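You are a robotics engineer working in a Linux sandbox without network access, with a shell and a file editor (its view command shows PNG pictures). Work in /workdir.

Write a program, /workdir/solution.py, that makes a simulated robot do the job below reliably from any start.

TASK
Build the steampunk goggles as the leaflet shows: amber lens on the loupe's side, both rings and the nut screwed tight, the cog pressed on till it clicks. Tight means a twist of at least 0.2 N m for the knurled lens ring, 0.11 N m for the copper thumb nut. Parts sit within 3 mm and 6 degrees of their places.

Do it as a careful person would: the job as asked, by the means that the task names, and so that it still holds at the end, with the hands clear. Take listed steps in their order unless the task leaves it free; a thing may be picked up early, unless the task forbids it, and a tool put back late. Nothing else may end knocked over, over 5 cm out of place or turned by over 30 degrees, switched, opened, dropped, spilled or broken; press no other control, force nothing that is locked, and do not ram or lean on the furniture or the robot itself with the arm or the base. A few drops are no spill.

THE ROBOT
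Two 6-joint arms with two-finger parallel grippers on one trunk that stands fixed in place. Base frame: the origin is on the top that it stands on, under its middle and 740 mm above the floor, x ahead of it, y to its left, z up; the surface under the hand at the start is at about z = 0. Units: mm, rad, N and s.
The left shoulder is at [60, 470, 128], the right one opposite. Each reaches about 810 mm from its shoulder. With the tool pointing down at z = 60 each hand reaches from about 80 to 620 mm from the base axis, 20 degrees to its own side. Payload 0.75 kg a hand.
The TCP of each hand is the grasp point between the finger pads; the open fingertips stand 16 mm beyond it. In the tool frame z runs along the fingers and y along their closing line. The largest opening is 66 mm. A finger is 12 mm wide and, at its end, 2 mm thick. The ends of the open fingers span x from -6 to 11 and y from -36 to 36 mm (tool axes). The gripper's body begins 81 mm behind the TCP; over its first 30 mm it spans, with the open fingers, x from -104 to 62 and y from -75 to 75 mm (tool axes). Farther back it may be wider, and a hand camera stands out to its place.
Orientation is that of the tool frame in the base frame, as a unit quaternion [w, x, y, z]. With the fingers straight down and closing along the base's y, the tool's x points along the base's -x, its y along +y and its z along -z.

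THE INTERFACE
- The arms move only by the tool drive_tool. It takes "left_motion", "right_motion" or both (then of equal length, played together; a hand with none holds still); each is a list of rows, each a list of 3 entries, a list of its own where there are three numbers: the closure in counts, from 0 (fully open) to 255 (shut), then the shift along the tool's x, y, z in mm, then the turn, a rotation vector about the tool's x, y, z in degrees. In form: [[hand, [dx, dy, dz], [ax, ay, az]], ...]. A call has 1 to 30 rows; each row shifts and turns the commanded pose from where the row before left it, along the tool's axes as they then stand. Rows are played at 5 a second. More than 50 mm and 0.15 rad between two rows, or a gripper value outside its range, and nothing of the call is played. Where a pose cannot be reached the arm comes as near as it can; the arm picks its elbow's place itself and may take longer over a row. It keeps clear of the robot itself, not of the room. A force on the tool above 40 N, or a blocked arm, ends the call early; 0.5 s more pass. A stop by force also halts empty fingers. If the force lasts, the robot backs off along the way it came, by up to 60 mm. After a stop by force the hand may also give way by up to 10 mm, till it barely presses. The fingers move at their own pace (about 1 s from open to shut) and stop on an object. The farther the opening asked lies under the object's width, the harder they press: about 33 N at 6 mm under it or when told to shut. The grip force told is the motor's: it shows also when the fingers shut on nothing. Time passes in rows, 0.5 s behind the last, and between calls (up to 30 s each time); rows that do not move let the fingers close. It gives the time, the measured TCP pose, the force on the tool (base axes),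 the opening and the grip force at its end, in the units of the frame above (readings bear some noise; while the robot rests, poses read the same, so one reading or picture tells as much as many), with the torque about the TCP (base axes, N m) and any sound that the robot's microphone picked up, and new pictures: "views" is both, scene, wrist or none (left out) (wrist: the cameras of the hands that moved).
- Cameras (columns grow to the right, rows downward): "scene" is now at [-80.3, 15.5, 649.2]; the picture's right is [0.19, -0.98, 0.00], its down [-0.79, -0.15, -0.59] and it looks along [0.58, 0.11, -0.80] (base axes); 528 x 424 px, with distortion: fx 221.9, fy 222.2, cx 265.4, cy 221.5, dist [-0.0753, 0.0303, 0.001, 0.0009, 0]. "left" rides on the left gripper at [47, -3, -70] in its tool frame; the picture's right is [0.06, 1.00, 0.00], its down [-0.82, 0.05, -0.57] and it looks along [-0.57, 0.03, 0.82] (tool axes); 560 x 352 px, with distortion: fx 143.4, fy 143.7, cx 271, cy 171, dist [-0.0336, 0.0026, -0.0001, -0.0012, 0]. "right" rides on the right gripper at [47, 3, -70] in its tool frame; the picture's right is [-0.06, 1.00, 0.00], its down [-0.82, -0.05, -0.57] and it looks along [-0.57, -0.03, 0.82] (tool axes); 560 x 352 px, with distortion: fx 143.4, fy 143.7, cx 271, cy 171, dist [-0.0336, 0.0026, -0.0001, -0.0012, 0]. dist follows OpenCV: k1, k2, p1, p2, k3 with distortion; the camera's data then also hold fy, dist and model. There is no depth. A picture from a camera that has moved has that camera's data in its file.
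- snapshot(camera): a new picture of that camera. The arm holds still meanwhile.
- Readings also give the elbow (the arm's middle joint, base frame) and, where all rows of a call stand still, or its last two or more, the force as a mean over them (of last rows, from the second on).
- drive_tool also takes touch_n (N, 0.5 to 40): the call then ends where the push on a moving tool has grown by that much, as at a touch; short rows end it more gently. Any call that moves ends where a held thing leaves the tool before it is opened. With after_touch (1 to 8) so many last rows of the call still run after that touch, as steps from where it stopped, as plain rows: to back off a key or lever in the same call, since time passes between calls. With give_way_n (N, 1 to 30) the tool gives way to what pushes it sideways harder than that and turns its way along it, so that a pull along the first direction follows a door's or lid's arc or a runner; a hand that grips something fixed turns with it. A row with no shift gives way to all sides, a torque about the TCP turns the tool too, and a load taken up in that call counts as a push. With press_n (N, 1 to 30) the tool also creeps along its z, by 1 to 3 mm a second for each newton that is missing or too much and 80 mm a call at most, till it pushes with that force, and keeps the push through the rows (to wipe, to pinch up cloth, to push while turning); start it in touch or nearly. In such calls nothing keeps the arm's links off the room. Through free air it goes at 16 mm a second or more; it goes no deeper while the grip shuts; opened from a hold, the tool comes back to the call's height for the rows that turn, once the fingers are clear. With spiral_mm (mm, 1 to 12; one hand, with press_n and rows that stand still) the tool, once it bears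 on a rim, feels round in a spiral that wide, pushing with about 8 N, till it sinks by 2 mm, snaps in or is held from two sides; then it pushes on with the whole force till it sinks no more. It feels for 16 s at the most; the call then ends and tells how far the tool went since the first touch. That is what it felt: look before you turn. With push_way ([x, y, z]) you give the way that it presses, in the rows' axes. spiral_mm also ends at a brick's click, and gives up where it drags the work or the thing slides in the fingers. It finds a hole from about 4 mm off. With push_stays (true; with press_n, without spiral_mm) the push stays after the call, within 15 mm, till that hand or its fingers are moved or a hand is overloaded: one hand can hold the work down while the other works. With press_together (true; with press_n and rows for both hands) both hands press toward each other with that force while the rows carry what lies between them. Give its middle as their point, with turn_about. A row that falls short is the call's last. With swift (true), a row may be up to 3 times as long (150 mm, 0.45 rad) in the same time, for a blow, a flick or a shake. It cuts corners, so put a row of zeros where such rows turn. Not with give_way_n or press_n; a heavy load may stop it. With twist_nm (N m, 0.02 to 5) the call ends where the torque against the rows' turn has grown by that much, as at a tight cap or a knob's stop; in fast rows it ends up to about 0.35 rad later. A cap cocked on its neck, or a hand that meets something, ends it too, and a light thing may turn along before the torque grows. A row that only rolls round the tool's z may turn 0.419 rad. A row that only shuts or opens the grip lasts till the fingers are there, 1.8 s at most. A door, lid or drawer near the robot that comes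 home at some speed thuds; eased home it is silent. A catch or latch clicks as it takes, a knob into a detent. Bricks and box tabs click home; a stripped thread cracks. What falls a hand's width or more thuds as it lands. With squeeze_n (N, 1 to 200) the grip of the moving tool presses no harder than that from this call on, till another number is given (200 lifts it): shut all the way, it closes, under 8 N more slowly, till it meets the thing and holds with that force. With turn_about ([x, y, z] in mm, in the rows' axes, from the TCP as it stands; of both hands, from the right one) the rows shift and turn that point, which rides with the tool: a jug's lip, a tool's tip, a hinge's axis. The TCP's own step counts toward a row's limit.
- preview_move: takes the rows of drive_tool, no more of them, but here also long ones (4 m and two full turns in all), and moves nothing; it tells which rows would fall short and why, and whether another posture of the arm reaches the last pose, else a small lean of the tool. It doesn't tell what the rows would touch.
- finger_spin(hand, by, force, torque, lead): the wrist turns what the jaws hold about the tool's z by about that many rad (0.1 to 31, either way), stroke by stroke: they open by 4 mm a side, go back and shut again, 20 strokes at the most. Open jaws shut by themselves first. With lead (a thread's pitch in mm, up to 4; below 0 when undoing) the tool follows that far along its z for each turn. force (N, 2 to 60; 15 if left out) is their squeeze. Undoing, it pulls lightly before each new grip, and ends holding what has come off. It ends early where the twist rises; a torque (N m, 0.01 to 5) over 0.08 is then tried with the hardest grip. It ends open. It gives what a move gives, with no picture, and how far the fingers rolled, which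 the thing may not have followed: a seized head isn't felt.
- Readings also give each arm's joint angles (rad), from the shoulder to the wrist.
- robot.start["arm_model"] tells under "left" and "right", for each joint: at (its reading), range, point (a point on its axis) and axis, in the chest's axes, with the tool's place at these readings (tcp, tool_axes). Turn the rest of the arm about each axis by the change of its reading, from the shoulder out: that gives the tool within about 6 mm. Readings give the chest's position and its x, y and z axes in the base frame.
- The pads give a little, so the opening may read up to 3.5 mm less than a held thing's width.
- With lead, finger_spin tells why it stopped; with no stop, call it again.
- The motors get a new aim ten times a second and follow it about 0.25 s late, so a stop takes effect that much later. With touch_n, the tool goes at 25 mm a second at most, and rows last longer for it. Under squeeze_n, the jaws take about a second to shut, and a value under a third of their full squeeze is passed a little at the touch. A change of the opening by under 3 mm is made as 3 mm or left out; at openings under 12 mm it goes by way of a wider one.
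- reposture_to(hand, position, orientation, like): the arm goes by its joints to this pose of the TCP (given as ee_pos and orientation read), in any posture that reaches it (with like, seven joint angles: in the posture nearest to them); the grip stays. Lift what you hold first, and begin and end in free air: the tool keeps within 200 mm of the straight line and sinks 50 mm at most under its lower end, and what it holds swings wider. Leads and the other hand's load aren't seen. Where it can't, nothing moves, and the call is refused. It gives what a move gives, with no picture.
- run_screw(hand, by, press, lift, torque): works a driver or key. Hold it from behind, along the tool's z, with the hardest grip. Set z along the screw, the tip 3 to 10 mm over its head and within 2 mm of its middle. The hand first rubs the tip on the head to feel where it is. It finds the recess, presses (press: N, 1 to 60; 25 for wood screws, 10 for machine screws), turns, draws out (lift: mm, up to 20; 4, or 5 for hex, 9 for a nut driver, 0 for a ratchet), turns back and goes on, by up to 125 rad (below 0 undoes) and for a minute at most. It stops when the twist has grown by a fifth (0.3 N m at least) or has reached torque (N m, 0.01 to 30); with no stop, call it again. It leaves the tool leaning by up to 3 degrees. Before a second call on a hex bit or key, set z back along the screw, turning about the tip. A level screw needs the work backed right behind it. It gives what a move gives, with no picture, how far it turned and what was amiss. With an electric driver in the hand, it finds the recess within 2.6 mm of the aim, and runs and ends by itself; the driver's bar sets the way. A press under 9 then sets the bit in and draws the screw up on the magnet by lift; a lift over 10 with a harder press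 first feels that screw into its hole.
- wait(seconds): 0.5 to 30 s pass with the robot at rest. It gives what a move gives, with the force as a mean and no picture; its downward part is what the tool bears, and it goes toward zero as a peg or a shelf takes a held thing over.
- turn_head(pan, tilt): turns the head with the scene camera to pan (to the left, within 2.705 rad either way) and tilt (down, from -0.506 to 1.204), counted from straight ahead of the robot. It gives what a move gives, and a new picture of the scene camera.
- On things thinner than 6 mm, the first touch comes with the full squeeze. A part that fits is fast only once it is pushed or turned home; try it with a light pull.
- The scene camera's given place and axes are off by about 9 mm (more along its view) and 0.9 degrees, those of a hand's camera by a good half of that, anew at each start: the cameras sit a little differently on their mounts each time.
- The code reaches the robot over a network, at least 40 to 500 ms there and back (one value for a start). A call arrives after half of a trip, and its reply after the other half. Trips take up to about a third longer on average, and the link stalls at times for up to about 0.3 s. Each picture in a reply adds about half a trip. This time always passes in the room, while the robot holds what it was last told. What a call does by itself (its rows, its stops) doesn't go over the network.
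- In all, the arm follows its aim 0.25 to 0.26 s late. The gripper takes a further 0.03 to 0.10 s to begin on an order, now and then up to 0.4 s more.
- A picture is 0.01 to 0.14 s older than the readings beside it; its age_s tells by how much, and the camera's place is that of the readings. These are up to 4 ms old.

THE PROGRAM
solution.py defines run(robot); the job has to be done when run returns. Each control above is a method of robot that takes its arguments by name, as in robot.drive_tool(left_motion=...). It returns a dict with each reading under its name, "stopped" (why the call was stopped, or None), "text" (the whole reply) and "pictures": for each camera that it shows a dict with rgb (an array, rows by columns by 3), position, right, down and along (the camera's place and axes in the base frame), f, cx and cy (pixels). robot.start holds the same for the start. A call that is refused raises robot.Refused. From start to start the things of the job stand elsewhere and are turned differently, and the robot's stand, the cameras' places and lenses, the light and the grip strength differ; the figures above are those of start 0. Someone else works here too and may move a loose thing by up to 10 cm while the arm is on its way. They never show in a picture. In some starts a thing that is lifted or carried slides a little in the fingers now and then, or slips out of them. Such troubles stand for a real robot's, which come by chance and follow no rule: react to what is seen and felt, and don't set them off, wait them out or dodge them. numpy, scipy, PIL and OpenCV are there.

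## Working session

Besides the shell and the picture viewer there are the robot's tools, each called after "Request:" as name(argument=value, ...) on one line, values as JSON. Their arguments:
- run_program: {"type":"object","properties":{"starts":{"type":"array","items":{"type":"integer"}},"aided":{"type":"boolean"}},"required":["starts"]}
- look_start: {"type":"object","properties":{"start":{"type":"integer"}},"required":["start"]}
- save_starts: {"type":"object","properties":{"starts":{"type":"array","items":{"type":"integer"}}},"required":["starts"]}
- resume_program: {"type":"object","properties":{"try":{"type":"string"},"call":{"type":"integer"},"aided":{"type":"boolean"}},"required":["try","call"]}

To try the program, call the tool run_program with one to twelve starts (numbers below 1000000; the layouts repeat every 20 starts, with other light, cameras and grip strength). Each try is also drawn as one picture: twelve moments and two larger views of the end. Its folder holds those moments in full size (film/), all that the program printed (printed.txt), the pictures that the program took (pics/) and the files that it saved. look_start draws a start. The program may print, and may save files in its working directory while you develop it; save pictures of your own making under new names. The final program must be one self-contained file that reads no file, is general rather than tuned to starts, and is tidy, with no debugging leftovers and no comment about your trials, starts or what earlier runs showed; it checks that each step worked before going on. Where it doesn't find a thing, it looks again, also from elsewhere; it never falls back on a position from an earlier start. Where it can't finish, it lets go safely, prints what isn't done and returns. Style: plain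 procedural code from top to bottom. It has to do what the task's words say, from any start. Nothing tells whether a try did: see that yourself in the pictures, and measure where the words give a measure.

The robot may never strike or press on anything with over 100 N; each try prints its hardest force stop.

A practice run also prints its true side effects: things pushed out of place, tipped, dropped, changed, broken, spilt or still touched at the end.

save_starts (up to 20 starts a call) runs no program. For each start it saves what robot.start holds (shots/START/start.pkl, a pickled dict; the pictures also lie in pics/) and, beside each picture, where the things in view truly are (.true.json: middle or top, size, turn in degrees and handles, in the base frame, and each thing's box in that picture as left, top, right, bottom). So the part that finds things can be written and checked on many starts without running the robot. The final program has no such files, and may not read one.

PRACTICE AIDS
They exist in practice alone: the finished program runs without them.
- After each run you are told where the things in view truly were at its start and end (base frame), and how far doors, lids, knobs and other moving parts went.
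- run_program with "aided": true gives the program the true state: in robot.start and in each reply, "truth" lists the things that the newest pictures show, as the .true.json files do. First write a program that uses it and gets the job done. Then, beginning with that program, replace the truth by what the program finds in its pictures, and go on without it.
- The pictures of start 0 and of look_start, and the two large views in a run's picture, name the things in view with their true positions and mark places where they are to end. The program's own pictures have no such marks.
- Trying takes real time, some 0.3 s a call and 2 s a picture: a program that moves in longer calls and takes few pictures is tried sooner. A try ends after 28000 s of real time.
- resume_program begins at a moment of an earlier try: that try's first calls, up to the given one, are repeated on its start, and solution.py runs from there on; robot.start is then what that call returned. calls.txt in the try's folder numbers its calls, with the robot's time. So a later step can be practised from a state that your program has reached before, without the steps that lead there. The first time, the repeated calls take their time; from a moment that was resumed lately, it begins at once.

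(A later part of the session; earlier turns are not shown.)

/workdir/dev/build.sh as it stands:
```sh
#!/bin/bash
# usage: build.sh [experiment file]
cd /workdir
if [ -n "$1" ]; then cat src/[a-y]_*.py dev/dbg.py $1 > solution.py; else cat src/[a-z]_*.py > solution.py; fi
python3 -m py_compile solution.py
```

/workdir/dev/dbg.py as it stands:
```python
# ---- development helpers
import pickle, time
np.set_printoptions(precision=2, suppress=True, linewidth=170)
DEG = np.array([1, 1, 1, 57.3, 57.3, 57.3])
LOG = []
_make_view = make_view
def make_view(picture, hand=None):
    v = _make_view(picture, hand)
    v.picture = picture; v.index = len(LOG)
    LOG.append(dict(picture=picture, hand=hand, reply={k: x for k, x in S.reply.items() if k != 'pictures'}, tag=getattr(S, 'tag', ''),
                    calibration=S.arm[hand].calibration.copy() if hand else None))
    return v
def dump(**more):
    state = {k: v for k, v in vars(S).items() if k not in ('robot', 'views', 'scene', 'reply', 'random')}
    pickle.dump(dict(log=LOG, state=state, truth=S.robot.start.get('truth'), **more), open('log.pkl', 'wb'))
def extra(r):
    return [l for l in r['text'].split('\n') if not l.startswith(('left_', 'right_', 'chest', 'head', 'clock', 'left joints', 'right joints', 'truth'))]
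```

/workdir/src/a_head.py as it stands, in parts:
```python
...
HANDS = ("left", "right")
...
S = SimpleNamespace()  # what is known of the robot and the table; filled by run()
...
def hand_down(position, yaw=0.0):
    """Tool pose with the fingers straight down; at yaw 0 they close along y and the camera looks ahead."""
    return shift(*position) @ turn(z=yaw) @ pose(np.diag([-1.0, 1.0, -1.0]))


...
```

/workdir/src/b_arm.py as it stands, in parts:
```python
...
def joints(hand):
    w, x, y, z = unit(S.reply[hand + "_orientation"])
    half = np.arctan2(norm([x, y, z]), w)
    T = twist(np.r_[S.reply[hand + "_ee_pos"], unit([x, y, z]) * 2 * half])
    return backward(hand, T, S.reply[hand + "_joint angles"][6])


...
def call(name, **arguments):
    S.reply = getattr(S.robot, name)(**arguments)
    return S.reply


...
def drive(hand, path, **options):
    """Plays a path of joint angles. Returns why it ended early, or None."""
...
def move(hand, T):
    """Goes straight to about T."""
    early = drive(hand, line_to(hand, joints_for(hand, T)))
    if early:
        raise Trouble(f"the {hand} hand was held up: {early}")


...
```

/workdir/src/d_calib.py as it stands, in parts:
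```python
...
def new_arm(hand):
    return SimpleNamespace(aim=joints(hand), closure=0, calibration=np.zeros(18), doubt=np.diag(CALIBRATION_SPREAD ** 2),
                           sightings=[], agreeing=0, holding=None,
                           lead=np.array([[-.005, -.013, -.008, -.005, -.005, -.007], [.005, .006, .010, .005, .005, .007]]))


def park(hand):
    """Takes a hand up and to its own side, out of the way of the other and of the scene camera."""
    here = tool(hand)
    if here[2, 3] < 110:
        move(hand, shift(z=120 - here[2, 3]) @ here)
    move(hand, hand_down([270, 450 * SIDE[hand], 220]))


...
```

View /workdir/v/a.png

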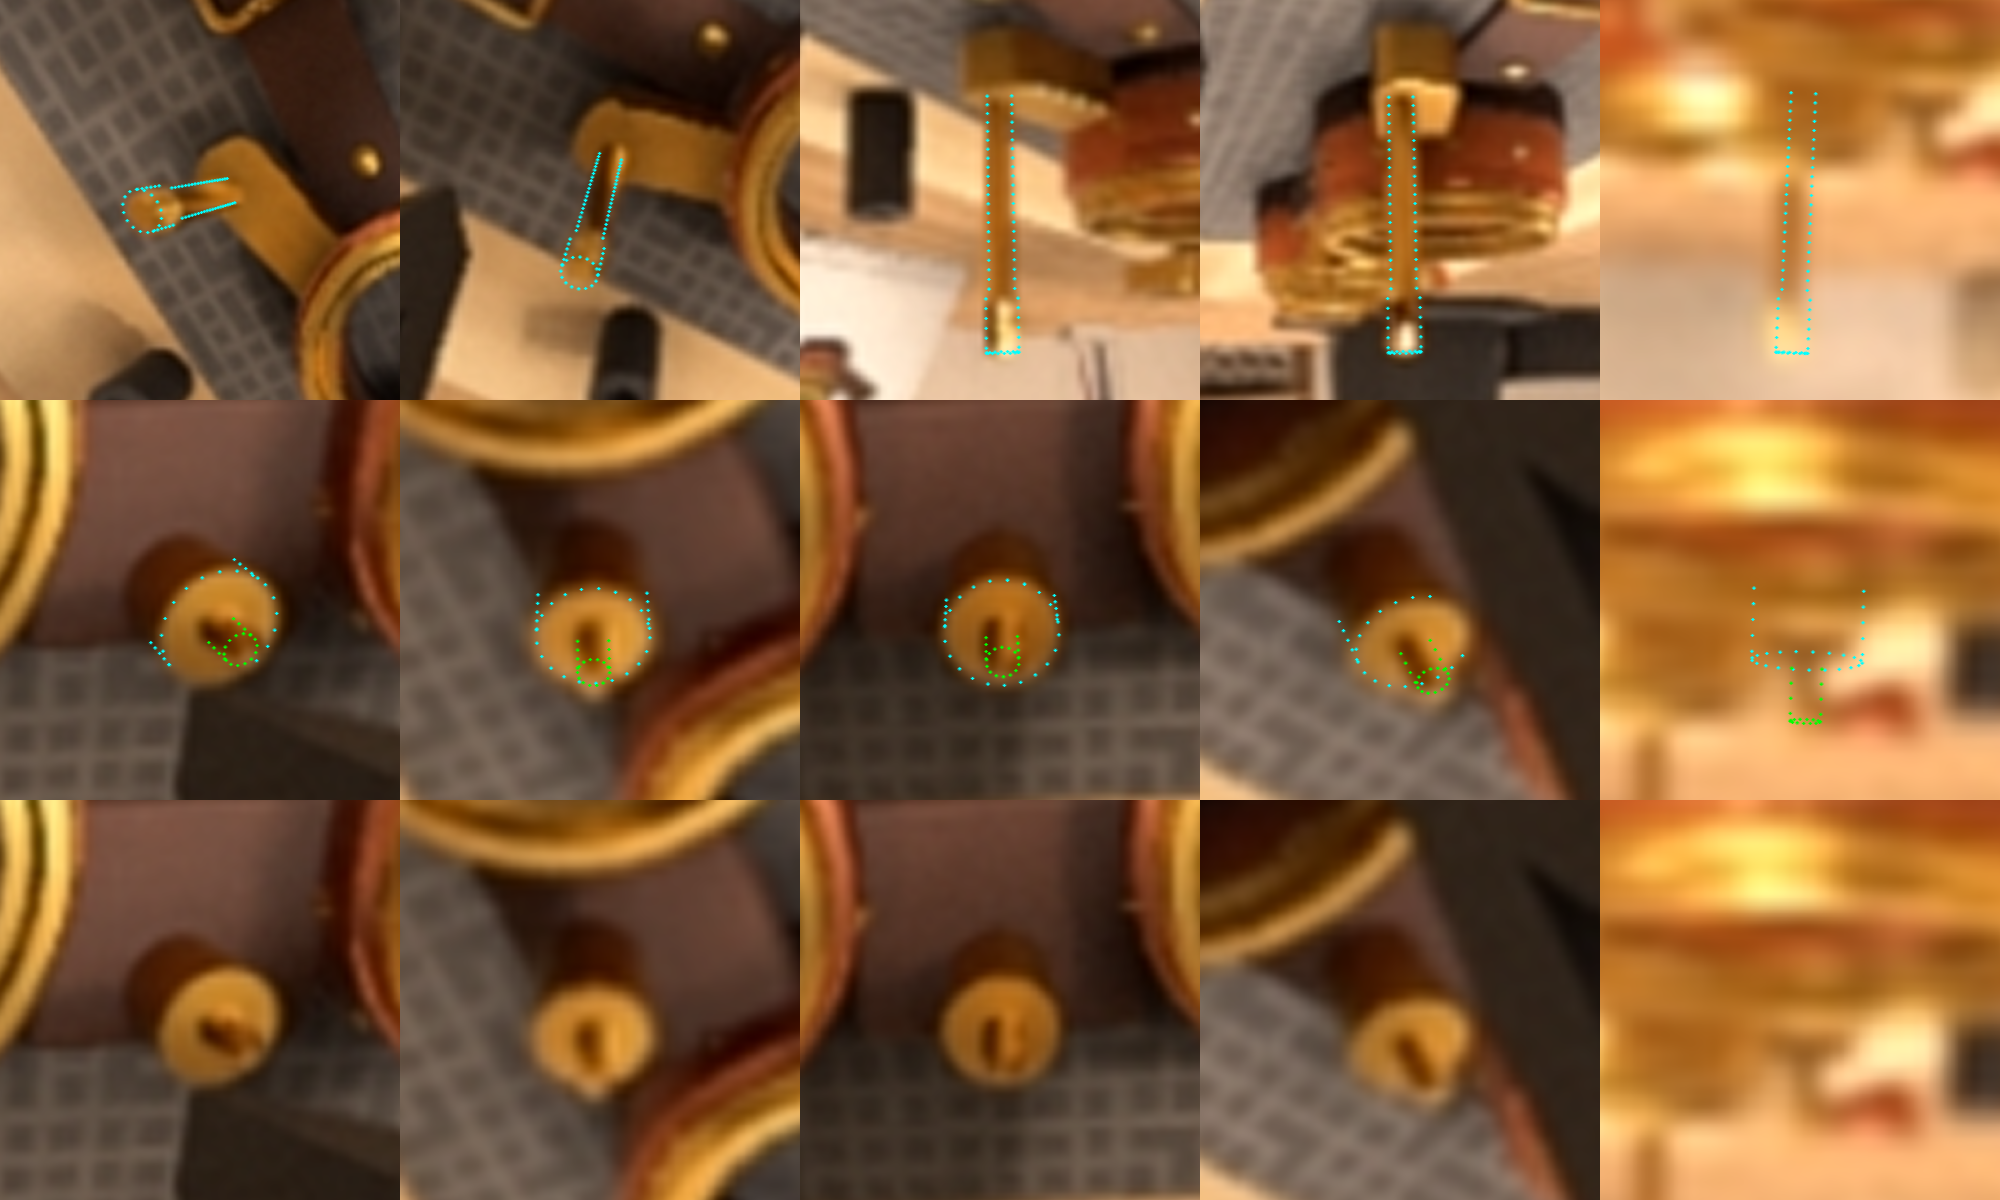

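```bash
cd /workdir && cat > dev/e2.py <<'E'
def run(robot):
    S.robot, S.reply, S.random = robot, robot.start, np.random.default_rng(0)
    S.arm = {hand: new_arm(hand) for hand in HANDS}
    park('left'); h='right'
    move(h,hand_down([240,0,120]))
    q0=S.arm[h].aim.copy(); rec=[]
    def go(path,tag):
        drive(h,path); rec.append((tag,S.reply['clock'],S.arm[h].aim-q0,joints(h)-q0,S.reply[h+'_ft_force'],S.reply[h+'_ft_torque']))
    sg=np.array([1,1,-1,1,1,1])
    x=0
    for step,n in ((.001,30),(-.001,45),(.004,15),(-.004,15)):
        for i in range(n):
            x+=step; go([q0+sg*x],'ramp')
    # pulses about the present place
    for amp in (.004,.006,.008,.010,.012,.014,.016,.018,.020,.024):
        for s in (1,-1):
            for rep in range(2):
                here=joints(h); go([here+s*sg*amp]*2+[here],'pulse%g'%(s*amp))
    for i in range(6):
        call('wait',seconds=2); rec.append(('wait',S.reply['clock'],S.arm[h].aim-q0,joints(h)-q0,S.reply[h+'_ft_force'],S.reply[h+'_ft_torque']))
    pickle.dump(rec,open('rec.pkl','wb'))
E
dev/build.sh dev/e2.py
```

```text
(no output)
```

Request:
run_program(starts=[2,5], aided=true)

```text
start 2: the program ran to its end; ended at 171 s after 153 calls; force stops 0; side effects: none; picture: runs/007_start2/film.png
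truly, at the start (base frame, mm): goggle frame middle [220.0, 25.0, 38.0], turned -90.0 degrees; green goggle lens middle [371.0, -33.0, 5.0], turned -80.0 degrees; amber goggle lens middle [154.0, 209.0, 14.0], turned -122.0 degrees; black loupe spacer middle [283.0, -33.0, 22.0], turned -137.0 degrees; swing loupe middle [181.0, -205.0, 13.0], turned -88.0 degrees; knurled lens ring middle [308.0, 256.0, 16.0], turned 18.0 degrees; knurled lens ring middle [170.0, 290.0, 16.0], turned -90.0 degrees; copper thumb nut middle [338.0, -208.0, 7.0], turned 179.0 degrees; silver brow cog middle [128.0, -192.0, 16.0], turned 21.0 degrees; goggles leaflet middle [524.0, 38.0, 133.0], turned -88.0 degrees; goggles project board middle [220.0, 25.0, 11.0], turned -90.0 degrees
truly, at the end (base frame, mm): goggle frame middle [222.0, 25.0, 38.0], turned -91.0 degrees; green goggle lens middle [371.0, -33.0, 5.0], turned -80.0 degrees; amber goggle lens middle [154.0, 209.0, 14.0], turned -122.0 degrees; black loupe spacer middle [283.0, -33.0, 22.0], turned -137.0 degrees; swing loupe middle [181.0, -205.0, 13.0], turned -88.0 degrees; knurled lens ring middle [308.0, 256.0, 16.0], turned 18.0 degrees; knurled lens ring middle [170.0, 290.0, 16.0], turned -90.0 degrees; copper thumb nut middle [338.0, -208.0, 7.0], turned 179.0 degrees; silver brow cog middle [128.0, -192.0, 16.0], turned 21.0 degrees; goggles project board middle [220.0, 25.0, 11.0], turned -90.0 degrees; goggles leaflet middle [524.0, 38.0, 133.0], turned -88.0 degrees; art brush middle [532.0, 690.0, 125.0], turned -176.0 degrees; art brush middle [525.0, 699.0, 126.0], turned -162.0 degrees; tall glass middle [546.0, 704.0, 75.0], turned 90.0 degrees

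start 5: the program ran to its end; ended at 171 s after 153 calls; force stops 0; side effects: none; picture: runs/007_start5/film.png
truly, at the start (base frame, mm): goggle frame middle [220.0, 25.0, 38.0], turned -90.0 degrees; green goggle lens middle [294.0, 89.0, 14.0], turned 162.0 degrees; amber goggle lens middle [205.0, 252.0, 14.0], turned -141.0 degrees; black loupe spacer middle [375.0, -5.0, 13.0], turned 142.0 degrees; swing loupe middle [183.0, -276.0, 13.0], turned 150.0 degrees; knurled lens ring middle [312.0, 283.0, 16.0], turned 40.0 degrees; knurled lens ring middle [104.0, 302.0, 13.0], turned 156.0 degrees; copper thumb nut middle [275.0, -265.0, 16.0], turned 145.0 degrees; silver brow cog middle [144.0, 77.0, 16.0], turned 120.0 degrees; goggles project board middle [220.0, 25.0, 11.0], turned -90.0 degrees; goggles leaflet middle [514.0, 97.0, 133.0], turned -92.0 degrees; art brush middle [532.0, 690.0, 125.0], turned -176.0 degrees; art brush middle [525.0, 699.0, 126.0], turned -162.0 degrees; tall glass middle [547.0, 703.0, 75.0], turned 90.0 degrees
truly, at the end (base frame, mm): goggle frame middle [223.0, 18.0, 38.0], turned -90.0 degrees; green goggle lens middle [294.0, 89.0, 14.0], turned 162.0 degrees; amber goggle lens middle [205.0, 252.0, 14.0], turned -141.0 degrees; black loupe spacer middle [375.0, -5.0, 13.0], turned 142.0 degrees; swing loupe middle [183.0, -276.0, 13.0], turned 150.0 degrees; knurled lens ring middle [312.0, 283.0, 16.0], turned 40.0 degrees; knurled lens ring middle [104.0, 302.0, 13.0], turned 156.0 degrees; copper thumb nut middle [275.0, -265.0, 16.0], turned 145.0 degrees; silver brow cog middle [144.0, 77.0, 16.0], turned 120.0 degrees; goggles project board middle [220.0, 25.0, 11.0], turned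 -90.0 degrees; goggles leaflet middle [514.0, 97.0, 133.0], turned -92.0 degrees; tall glass middle [547.0, 703.0, 75.0], turned 90.0 degrees
```

```bash
cd /workdir && ls runs/007_start5/film && cat > dev/k3.py <<'E'
import pickle,numpy as np,sys
np.set_printoptions(precision=1,suppress=True,linewidth=190)
for s in (2,):
    rec=pickle.load(open(f'runs/007_start{s}/rec.pkl','rb'))
    sg=np.array([1,1,-1,1,1,1]); p=None
    for i,(tag,t,a,q,f,m) in enumerate(rec):
        if tag=='ramp':
            if i%3==0 or i>75: print(tag,round(t,1),round(a[0]*1000,1),q*sg*1000,(a-q)*sg*1000,np.array(f))
        else: print(tag,round(t,1),(q-p)*sg*1000)
        p=q
E
python3 dev/k3.py
```

```text
00_0s.png
01_17s.png
02_28s.png
03_45s.png
04_56s.png
05_73s.png
06_84s.png
07_101s.png
08_114s.png
09_134s.png
10_150s.png
11_171s.png
ramp 5.1 1.0 [-5.   1.2  6.   0.7  3.  -7.1] [ 6.  -0.2 -5.   0.3 -2.   8.1] [-2.2 -8.5 -0.3]
ramp 7.8 4.0 [-3.2  2.9  8.2  0.7  3.5 -3.3] [ 7.2  1.1 -4.2  3.3  0.5  7.3] [2.  3.  2.5]
ramp 10.6 7.0 [1.6 2.8 6.4 0.7 1.7 1.6] [5.4 4.2 0.6 6.3 5.3 5.4] [1.6 1.8 2.4]
ramp 13.4 10.0 [1.9 4.1 7.5 7.5 6.3 1. ] [8.1 5.9 2.5 2.5 3.7 9. ] [-1.5 -9.3 -0.9]
ramp 16.1 13.0 [6.3 5.2 7.5 7.5 5.1 5.4] [6.7 7.8 5.5 5.5 7.9 7.6] [ 0.  -3.5  0.2]
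ramp 18.9 16.0 [ 9.6 10.1 11.9 12.3 14.9 10.3] [6.4 5.9 4.1 3.7 1.1 5.7] [ -3.6 -10.2  -2.2]
ramp 21.7 19.0 [11.6 15.7 19.1 12.8 20.9 12.3] [ 7.4  3.3 -0.1  6.2 -1.9  6.7] [-2.1 -7.9 -0.9]
ramp 24.6 22.0 [16.8 20.7 22.7 16.5 27.2 17.1] [ 5.2  1.3 -0.7  5.5 -5.2  4.9] [ -3.8 -11.6  -2.2]
ramp 27.3 25.0 [18.  24.5 26.5 16.5 27.1 18.3] [ 7.   0.5 -1.5  8.5 -2.1  6.7] [ -3.3 -11.8  -1.8]
ramp 30.1 28.0 [23.9 30.8 37.9 19.8 35.3 26. ] [ 4.1 -2.8 -9.9  8.2 -7.3  2. ] [ -3.9 -11.6  -1. ]
ramp 32.9 29.0 [24.1 33.4 41.2 22.9 39.3 26. ] [  4.9  -4.4 -12.2   6.1 -10.3   3. ] [-1.1 -3.8  1.1]
ramp 35.7 26.0 [24.4 33.7 41.7 22.9 39.4 26.2] [  1.6  -7.7 -15.7   3.1 -13.4  -0.2] [-1.5 -4.7 -0.8]
ramp 38.4 23.0 [24.1 35.  42.1 18.6 32.8 24.4] [ -1.1 -12.  -19.1   4.4  -9.8  -1.4] [2.7 6.7 2.6]
ramp 41.2 20.0 [24.5 33.6 38.3 17.9 32.3 26.7] [ -4.5 -13.6 -18.3   2.1 -12.3  -6.7] [0.3 1.5 0.9]
ramp 44.0 17.0 [23.7 33.1 32.9 14.8 24.1 24.1] [ -6.7 -16.1 -15.9   2.2  -7.1  -7.1] [1.6 7.5 1. ]
ramp 46.7 14.0 [20.5 33.1 22.8 13.5 11.6 20.9] [ -6.5 -19.1  -8.8   0.5   2.4  -6.9] [ 3.3 12.9  0.1]
ramp 49.5 11.0 [16.9 31.3 20.8 13.4 11.4 17.3] [ -5.9 -20.3  -9.8  -2.4  -0.4  -6.3] [ 2.3  8.8 -1.4]
ramp 52.3 8.0 [15.  26.7 13.3  5.1  7.6 14.4] [ -7.  -18.7  -5.3   2.9   0.4  -6.4] [ 4.  13.5 -0.2]
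ramp 55.0 5.0 [12.7 26.1 13.6  5.1  8.6 12.1] [ -7.7 -21.1  -8.6  -0.1  -3.6  -7.1] [ 3.8 10.6 -1. ]
ramp 57.8 2.0 [ 8.7 22.7  7.9 -1.9  1.6  8.9] [ -6.7 -20.7  -5.9   3.9   0.4  -6.9] [ 4.6 13.2  1. ]
ramp 60.5 -1.0 [ 6.7 20.9  6.8 -1.9  2.3  7. ] [ -7.7 -21.9  -7.8   0.9  -3.3  -8. ] [ 1.8  7.6 -1.2]
ramp 63.2 -4.0 [ 1.3 19.9  7.5 -2.   4.   1.6] [ -5.3 -23.9 -11.5  -2.   -8.   -5.6] [ 2.2  8.9 -1.3]
ramp 66.0 -7.0 [  1.4  16.2   5.3 -11.4   1.8   0.8] [ -8.4 -23.2 -12.3   4.4  -8.8  -7.8] [ 4.9 12.9  0.1]
ramp 68.8 -10.0 [ -1.8  13.8   2.5 -10.7  -0.4  -0.5] [ -8.2 -23.8 -12.5   0.7  -9.6  -9.5] [ 4.3 12.6  1.4]
ramp 71.6 -13.0 [ -4.7   0.2 -16.6 -14.6 -18.1  -2.8] [ -8.3 -13.2   3.6   1.6   5.1 -10.2] [ 2.4  7.3 -0.3]
ramp 74.3 -11.0 [ -8.2   0.9 -13.7 -14.2 -11.5  -6.3] [ -2.8 -11.9   2.7   3.2   0.5  -4.7] [ 2.2  4.  -1.7]
ramp 75.3 -7.0 [ -8.1   0.   -7.1 -11.9   1.2  -6.7] [ 1.1 -7.   0.1  4.9 -8.2 -0.3] [-2.3 -6.3 -3.2]
ramp 76.2 -3.0 [ -7.3  -2.4 -10.5  -7.8  -4.7  -6.3] [ 4.3 -0.6  7.5  4.8  1.7  3.3] [ 0.7 -0.3 -0.6]
ramp 77.2 1.0 [-2.9 -1.2 -5.1 -6.7  2.2 -0.1] [ 3.9  2.2  6.1  7.7 -1.2  1.1] [-2.9 -9.  -2.6]
ramp 78.1 5.0 [-1.8 -0.4 -0.6  2.8  9.3  1.9] [ 6.8  5.4  5.6  2.2 -4.3  3.1] [ -3.4 -11.3  -3.1]
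ramp 79.0 9.0 [4.8 2.  2.6 3.5 8.4 6.4] [4.2 7.  6.4 5.5 0.6 2.6] [ -4.2 -12.   -2.5]
ramp 79.9 13.0 [ 8.4  7.9  8.7  7.8 14.3  9.5] [ 4.6  5.1  4.3  5.2 -1.3  3.5] [ -4.1 -10.8  -2.1]
ramp 80.8 17.0 [14.6  9.8 10.9  7.2 16.4 15.8] [2.4 7.2 6.1 9.8 0.6 1.2] [ -2.5 -10.6  -2.4]
ramp 81.8 21.0 [18.5 16.9 19.  12.8 25.8 19.2] [ 2.5  4.1  2.   8.2 -4.8  1.8] [ -2.6 -10.5  -1.5]
ramp 82.9 25.0 [19.3 20.6 21.9 22.9 26.5 20.9] [ 5.7  4.4  3.1  2.1 -1.5  4.1] [ -3.2 -11.4  -1.8]
ramp 83.8 29.0 [26.6 22.2 23.9 21.8 30.5 28.4] [ 2.4  6.8  5.1  7.2 -1.5  0.6] [-2.4 -9.2 -0.5]
ramp 84.8 33.0 [28.3 25.2 26.1 26.2 35.4 29.8] [ 4.7  7.8  6.9  6.8 -2.4  3.2] [-3.  -9.8 -1.2]
ramp 85.7 37.0 [35.3 27.3 28.6 26.4 35.7 36.7] [ 1.7  9.7  8.4 10.6  1.3  0.3] [-1.5 -5.8  0.9]
ramp 86.6 41.0 [37.9 35.1 37.1 32.1 44.5 38.9] [ 3.1  5.9  3.9  8.9 -3.5  2.1] [ -3.9 -12.4  -2.5]
ramp 87.5 45.0 [40.3 35.8 37.  39.2 41.9 40.6] [4.7 9.2 8.  5.8 3.1 4.4] [-1.1 -7.7 -0.5]
ramp 88.4 41.0 [41.2 36.4 38.1 39.3 42.3 41.5] [-0.2  4.6  2.9  1.7 -1.3 -0.5] [-1.4 -7.4 -1. ]
ramp 89.3 37.0 [41.  36.5 38.8 32.9 42.8 41.9] [-4.   0.5 -1.8  4.1 -5.8 -4.9] [-0.8 -4.3 -0.7]
ramp 90.2 33.0 [40.7 36.1 36.5 32.3 36.5 41.5] [-7.7 -3.1 -3.5  0.7 -3.5 -8.5] [1.7 6.5 3. ]
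ramp 91.1 29.0 [37.9 34.7 30.9 27.8 26.8 37. ] [-8.9 -5.7 -1.9  1.2  2.2 -8. ] [1.5 7.3 0.9]
ramp 92.1 25.0 [31.2 34.5 29.1 23.8 24.  30.7] [-6.2 -9.5 -4.1  1.2  1.  -5.7] [3.3 9.8 1.1]
ramp 93.0 21.0 [27.5 34.7 29.  23.7 23.8 27. ] [ -6.5 -13.7  -8.   -2.7  -2.8  -6. ] [ 3.2  9.2 -0.2]
ramp 94.0 17.0 [23.6 33.6 19.7 18.4 18.2 21.5] [ -6.6 -16.6  -2.7  -1.4  -1.2  -4.5] [ 3.8 13.9  1.4]
ramp 95.0 13.0 [19.3 33.  18.1 16.4 16.5 17.4] [ -6.3 -20.   -5.1  -3.4  -3.5  -4.4] [ 2.8 10.2 -0.2]
ramp 95.9 9.0 [17.8 29.7 16.  11.3 13.8 14.5] [ -8.8 -20.7  -7.   -2.3  -4.8  -5.5] [ 4.7 13.   0.4]
ramp 96.8 5.0 [14.4 26.7 13.3  1.8 10.7 12.2] [ -9.4 -21.7  -8.3   3.2  -5.7  -7.2] [ 4.2 13.4  1. ]
ramp 97.7 1.0 [10.  24.  11.7  0.5  9.2  8. ] [ -9.  -23.  -10.7   0.5  -8.2  -7. ] [ 3.8 14.  -0.1]
ramp 98.7 -3.0 [ 4.8 14.6 -1.1 -3.6 -6.4  3.3] [ -7.8 -17.6  -1.9   0.6   3.4  -6.3] [ 4.1 13.4  0.3]
ramp 99.6 -7.0 [-0.7 14.6 -0.9 -3.6 -6.1 -2.2] [ -6.3 -21.6  -6.1  -3.4  -0.9  -4.8] [ 4.4 11.7  0. ]
ramp 100.5 -11.0 [ -2.7  10.   -2.3 -10.4  -7.7  -3.3] [ -8.3 -21.   -8.7  -0.6  -3.3  -7.7] [ 4.1 12.9  1.5]
ramp 101.4 -15.0 [ -6.8   4.5  -7.9 -18.  -10.8  -8.5] [ -8.2 -19.5  -7.1   3.   -4.2  -6.5] [ 4.6 12.9  0.9]
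pulse0.004 102.7 [ 0.1 -1.7 -3.2 -0.  -1.5  0.1]
pulse0.004 104.1 [-0.   0.9  1.3  0.   0.3  2. ]
pulse-0.004 105.4 [-0.7 -1.3 -1.6 -4.5  0.1 -0.1]
pulse-0.004 106.7 [ 0.2  1.1  1.9 -0.7  2.6  0.3]
pulse0.006 108.0 [ 1.   0.7 -0.1  1.2  1.8  0.8]
pulse0.006 109.3 [1.1 1.2 2.4 1.6 8.2 2.8]
pulse-0.006 110.6 [-0.5 -1.7 -3.  -6.4 -1.6 -1.7]
pulse-0.006 111.9 [-0.  -0.6 -5.4 -1.5 -1.1  0.2]
pulse0.008 113.3 [3.5 0.5 1.8 1.2 4.  3.3]
pulse0.008 114.6 [3.6 3.3 5.1 1.7 9.  5.2]
pulse-0.008 115.9 [ 0.1 -1.9 -2.6 -6.4 -1.  -1.1]
pulse-0.008 117.2 [-0.8 -0.4 -2.5 -4.5 -1.6 -0.2]
pulse0.01 118.7 [ 7.2 -0.4 -0.4 -0.5  2.1  5.2]
pulse0.01 120.0 [ 6.1  5.1  3.8 -1.9  4.5  6.3]
pulse-0.01 121.3 [-0.8  0.1 -7.1 -9.9  2.  -1.5]
pulse-0.01 122.7 [-5.1 -0.2 -2.  -4.1 -3.6 -6.5]
pulse0.012 124.0 [ 7.9  2.4 -2.  -0.5  4.3  7.9]
pulse0.012 125.3 [ 7.2  2.4 -1.   0.3 -3.1  5.4]
pulse-0.012 126.6 [ -3.5  -1.1 -13.9  -2.3  -7.4  -2.7]
pulse-0.012 127.9 [-2.5  1.  -2.8 -4.7  3.   0.1]
pulse0.014 129.2 [ 9.4 11.4  5.5  3.   6.1  9. ]
pulse0.014 130.6 [10.   6.4  1.9 -0.7  6.1  8.1]
pulse-0.014 131.9 [-4.7 -1.1 -4.8 -4.8 -3.3 -1.8]
pulse-0.014 133.2 [-3.8  0.7 -3.2 -4.1 -5.4 -1. ]
pulse0.016 134.5 [ 8.3 12.   1.7  4.3 -2.1  6.1]
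pulse0.016 135.8 [10.6 11.9  1.7 -1.5 -1.9 11.2]
pulse-0.016 137.2 [-4.  -1.1 -3.5 -4.9 -2.  -3.1]
pulse-0.016 138.5 [-3.7  0.9 -4.1 -3.7  4.2 -5.1]
pulse0.018 139.8 [ 8.7 10.3 14.9  0.3 13.3  6. ]
pulse0.018 141.1 [ 8.3 10.6  8.2  1.   4.6  8.1]
pulse-0.018 142.4 [-3.4 -0.7 -7.8 -4.4 -8.6 -4.1]
pulse-0.018 143.9 [-1.7  1.1 -9.5 -7.2 -2.4 -0.1]
pulse0.02 145.2 [ 7.  12.7  9.1  3.6  1.9  6.5]
pulse0.02 146.6 [ 9.4 13.5  4.6  0.2  2.2  9.6]
pulse-0.02 147.9 [ -4.8  -2.  -11.9  -4.3  -5.   -1.4]
pulse-0.02 149.2 [-3.9 -1.2 -6.4 -6.4 -7.3 -2.2]
pulse0.024 150.7 [ 6.1 15.7 10.1  2.   5.7  7.7]
pulse0.024 152.0 [ 9.8 12.   5.9  0.2  0.8 14. ]
pulse-0.024 153.3 [-1.4 -5.1 -5.8 -7.3  1.3 -2.1]
pulse-0.024 154.6 [-3.9 -4.5 -9.5 -8.3 -1.3 -4.1]
wait 157.3 [ 2.  -0.6 -0.5  0.7 -1.7 -0. ]
wait 160.0 [0.6 1.1 2.4 0.1 1.3 0.4]
wait 162.8 [-0.  -0.8 -1.2  0.4 -2.4 -2. ]
wait 165.5 [0.4 1.  1.7 0.1 0.8 0.3]
wait 168.2 [0.5 0.5 0.9 0.1 0.4 0.4]
wait 170.9 [0.5 0.3 1.2 0.1 1.  0.4]
```

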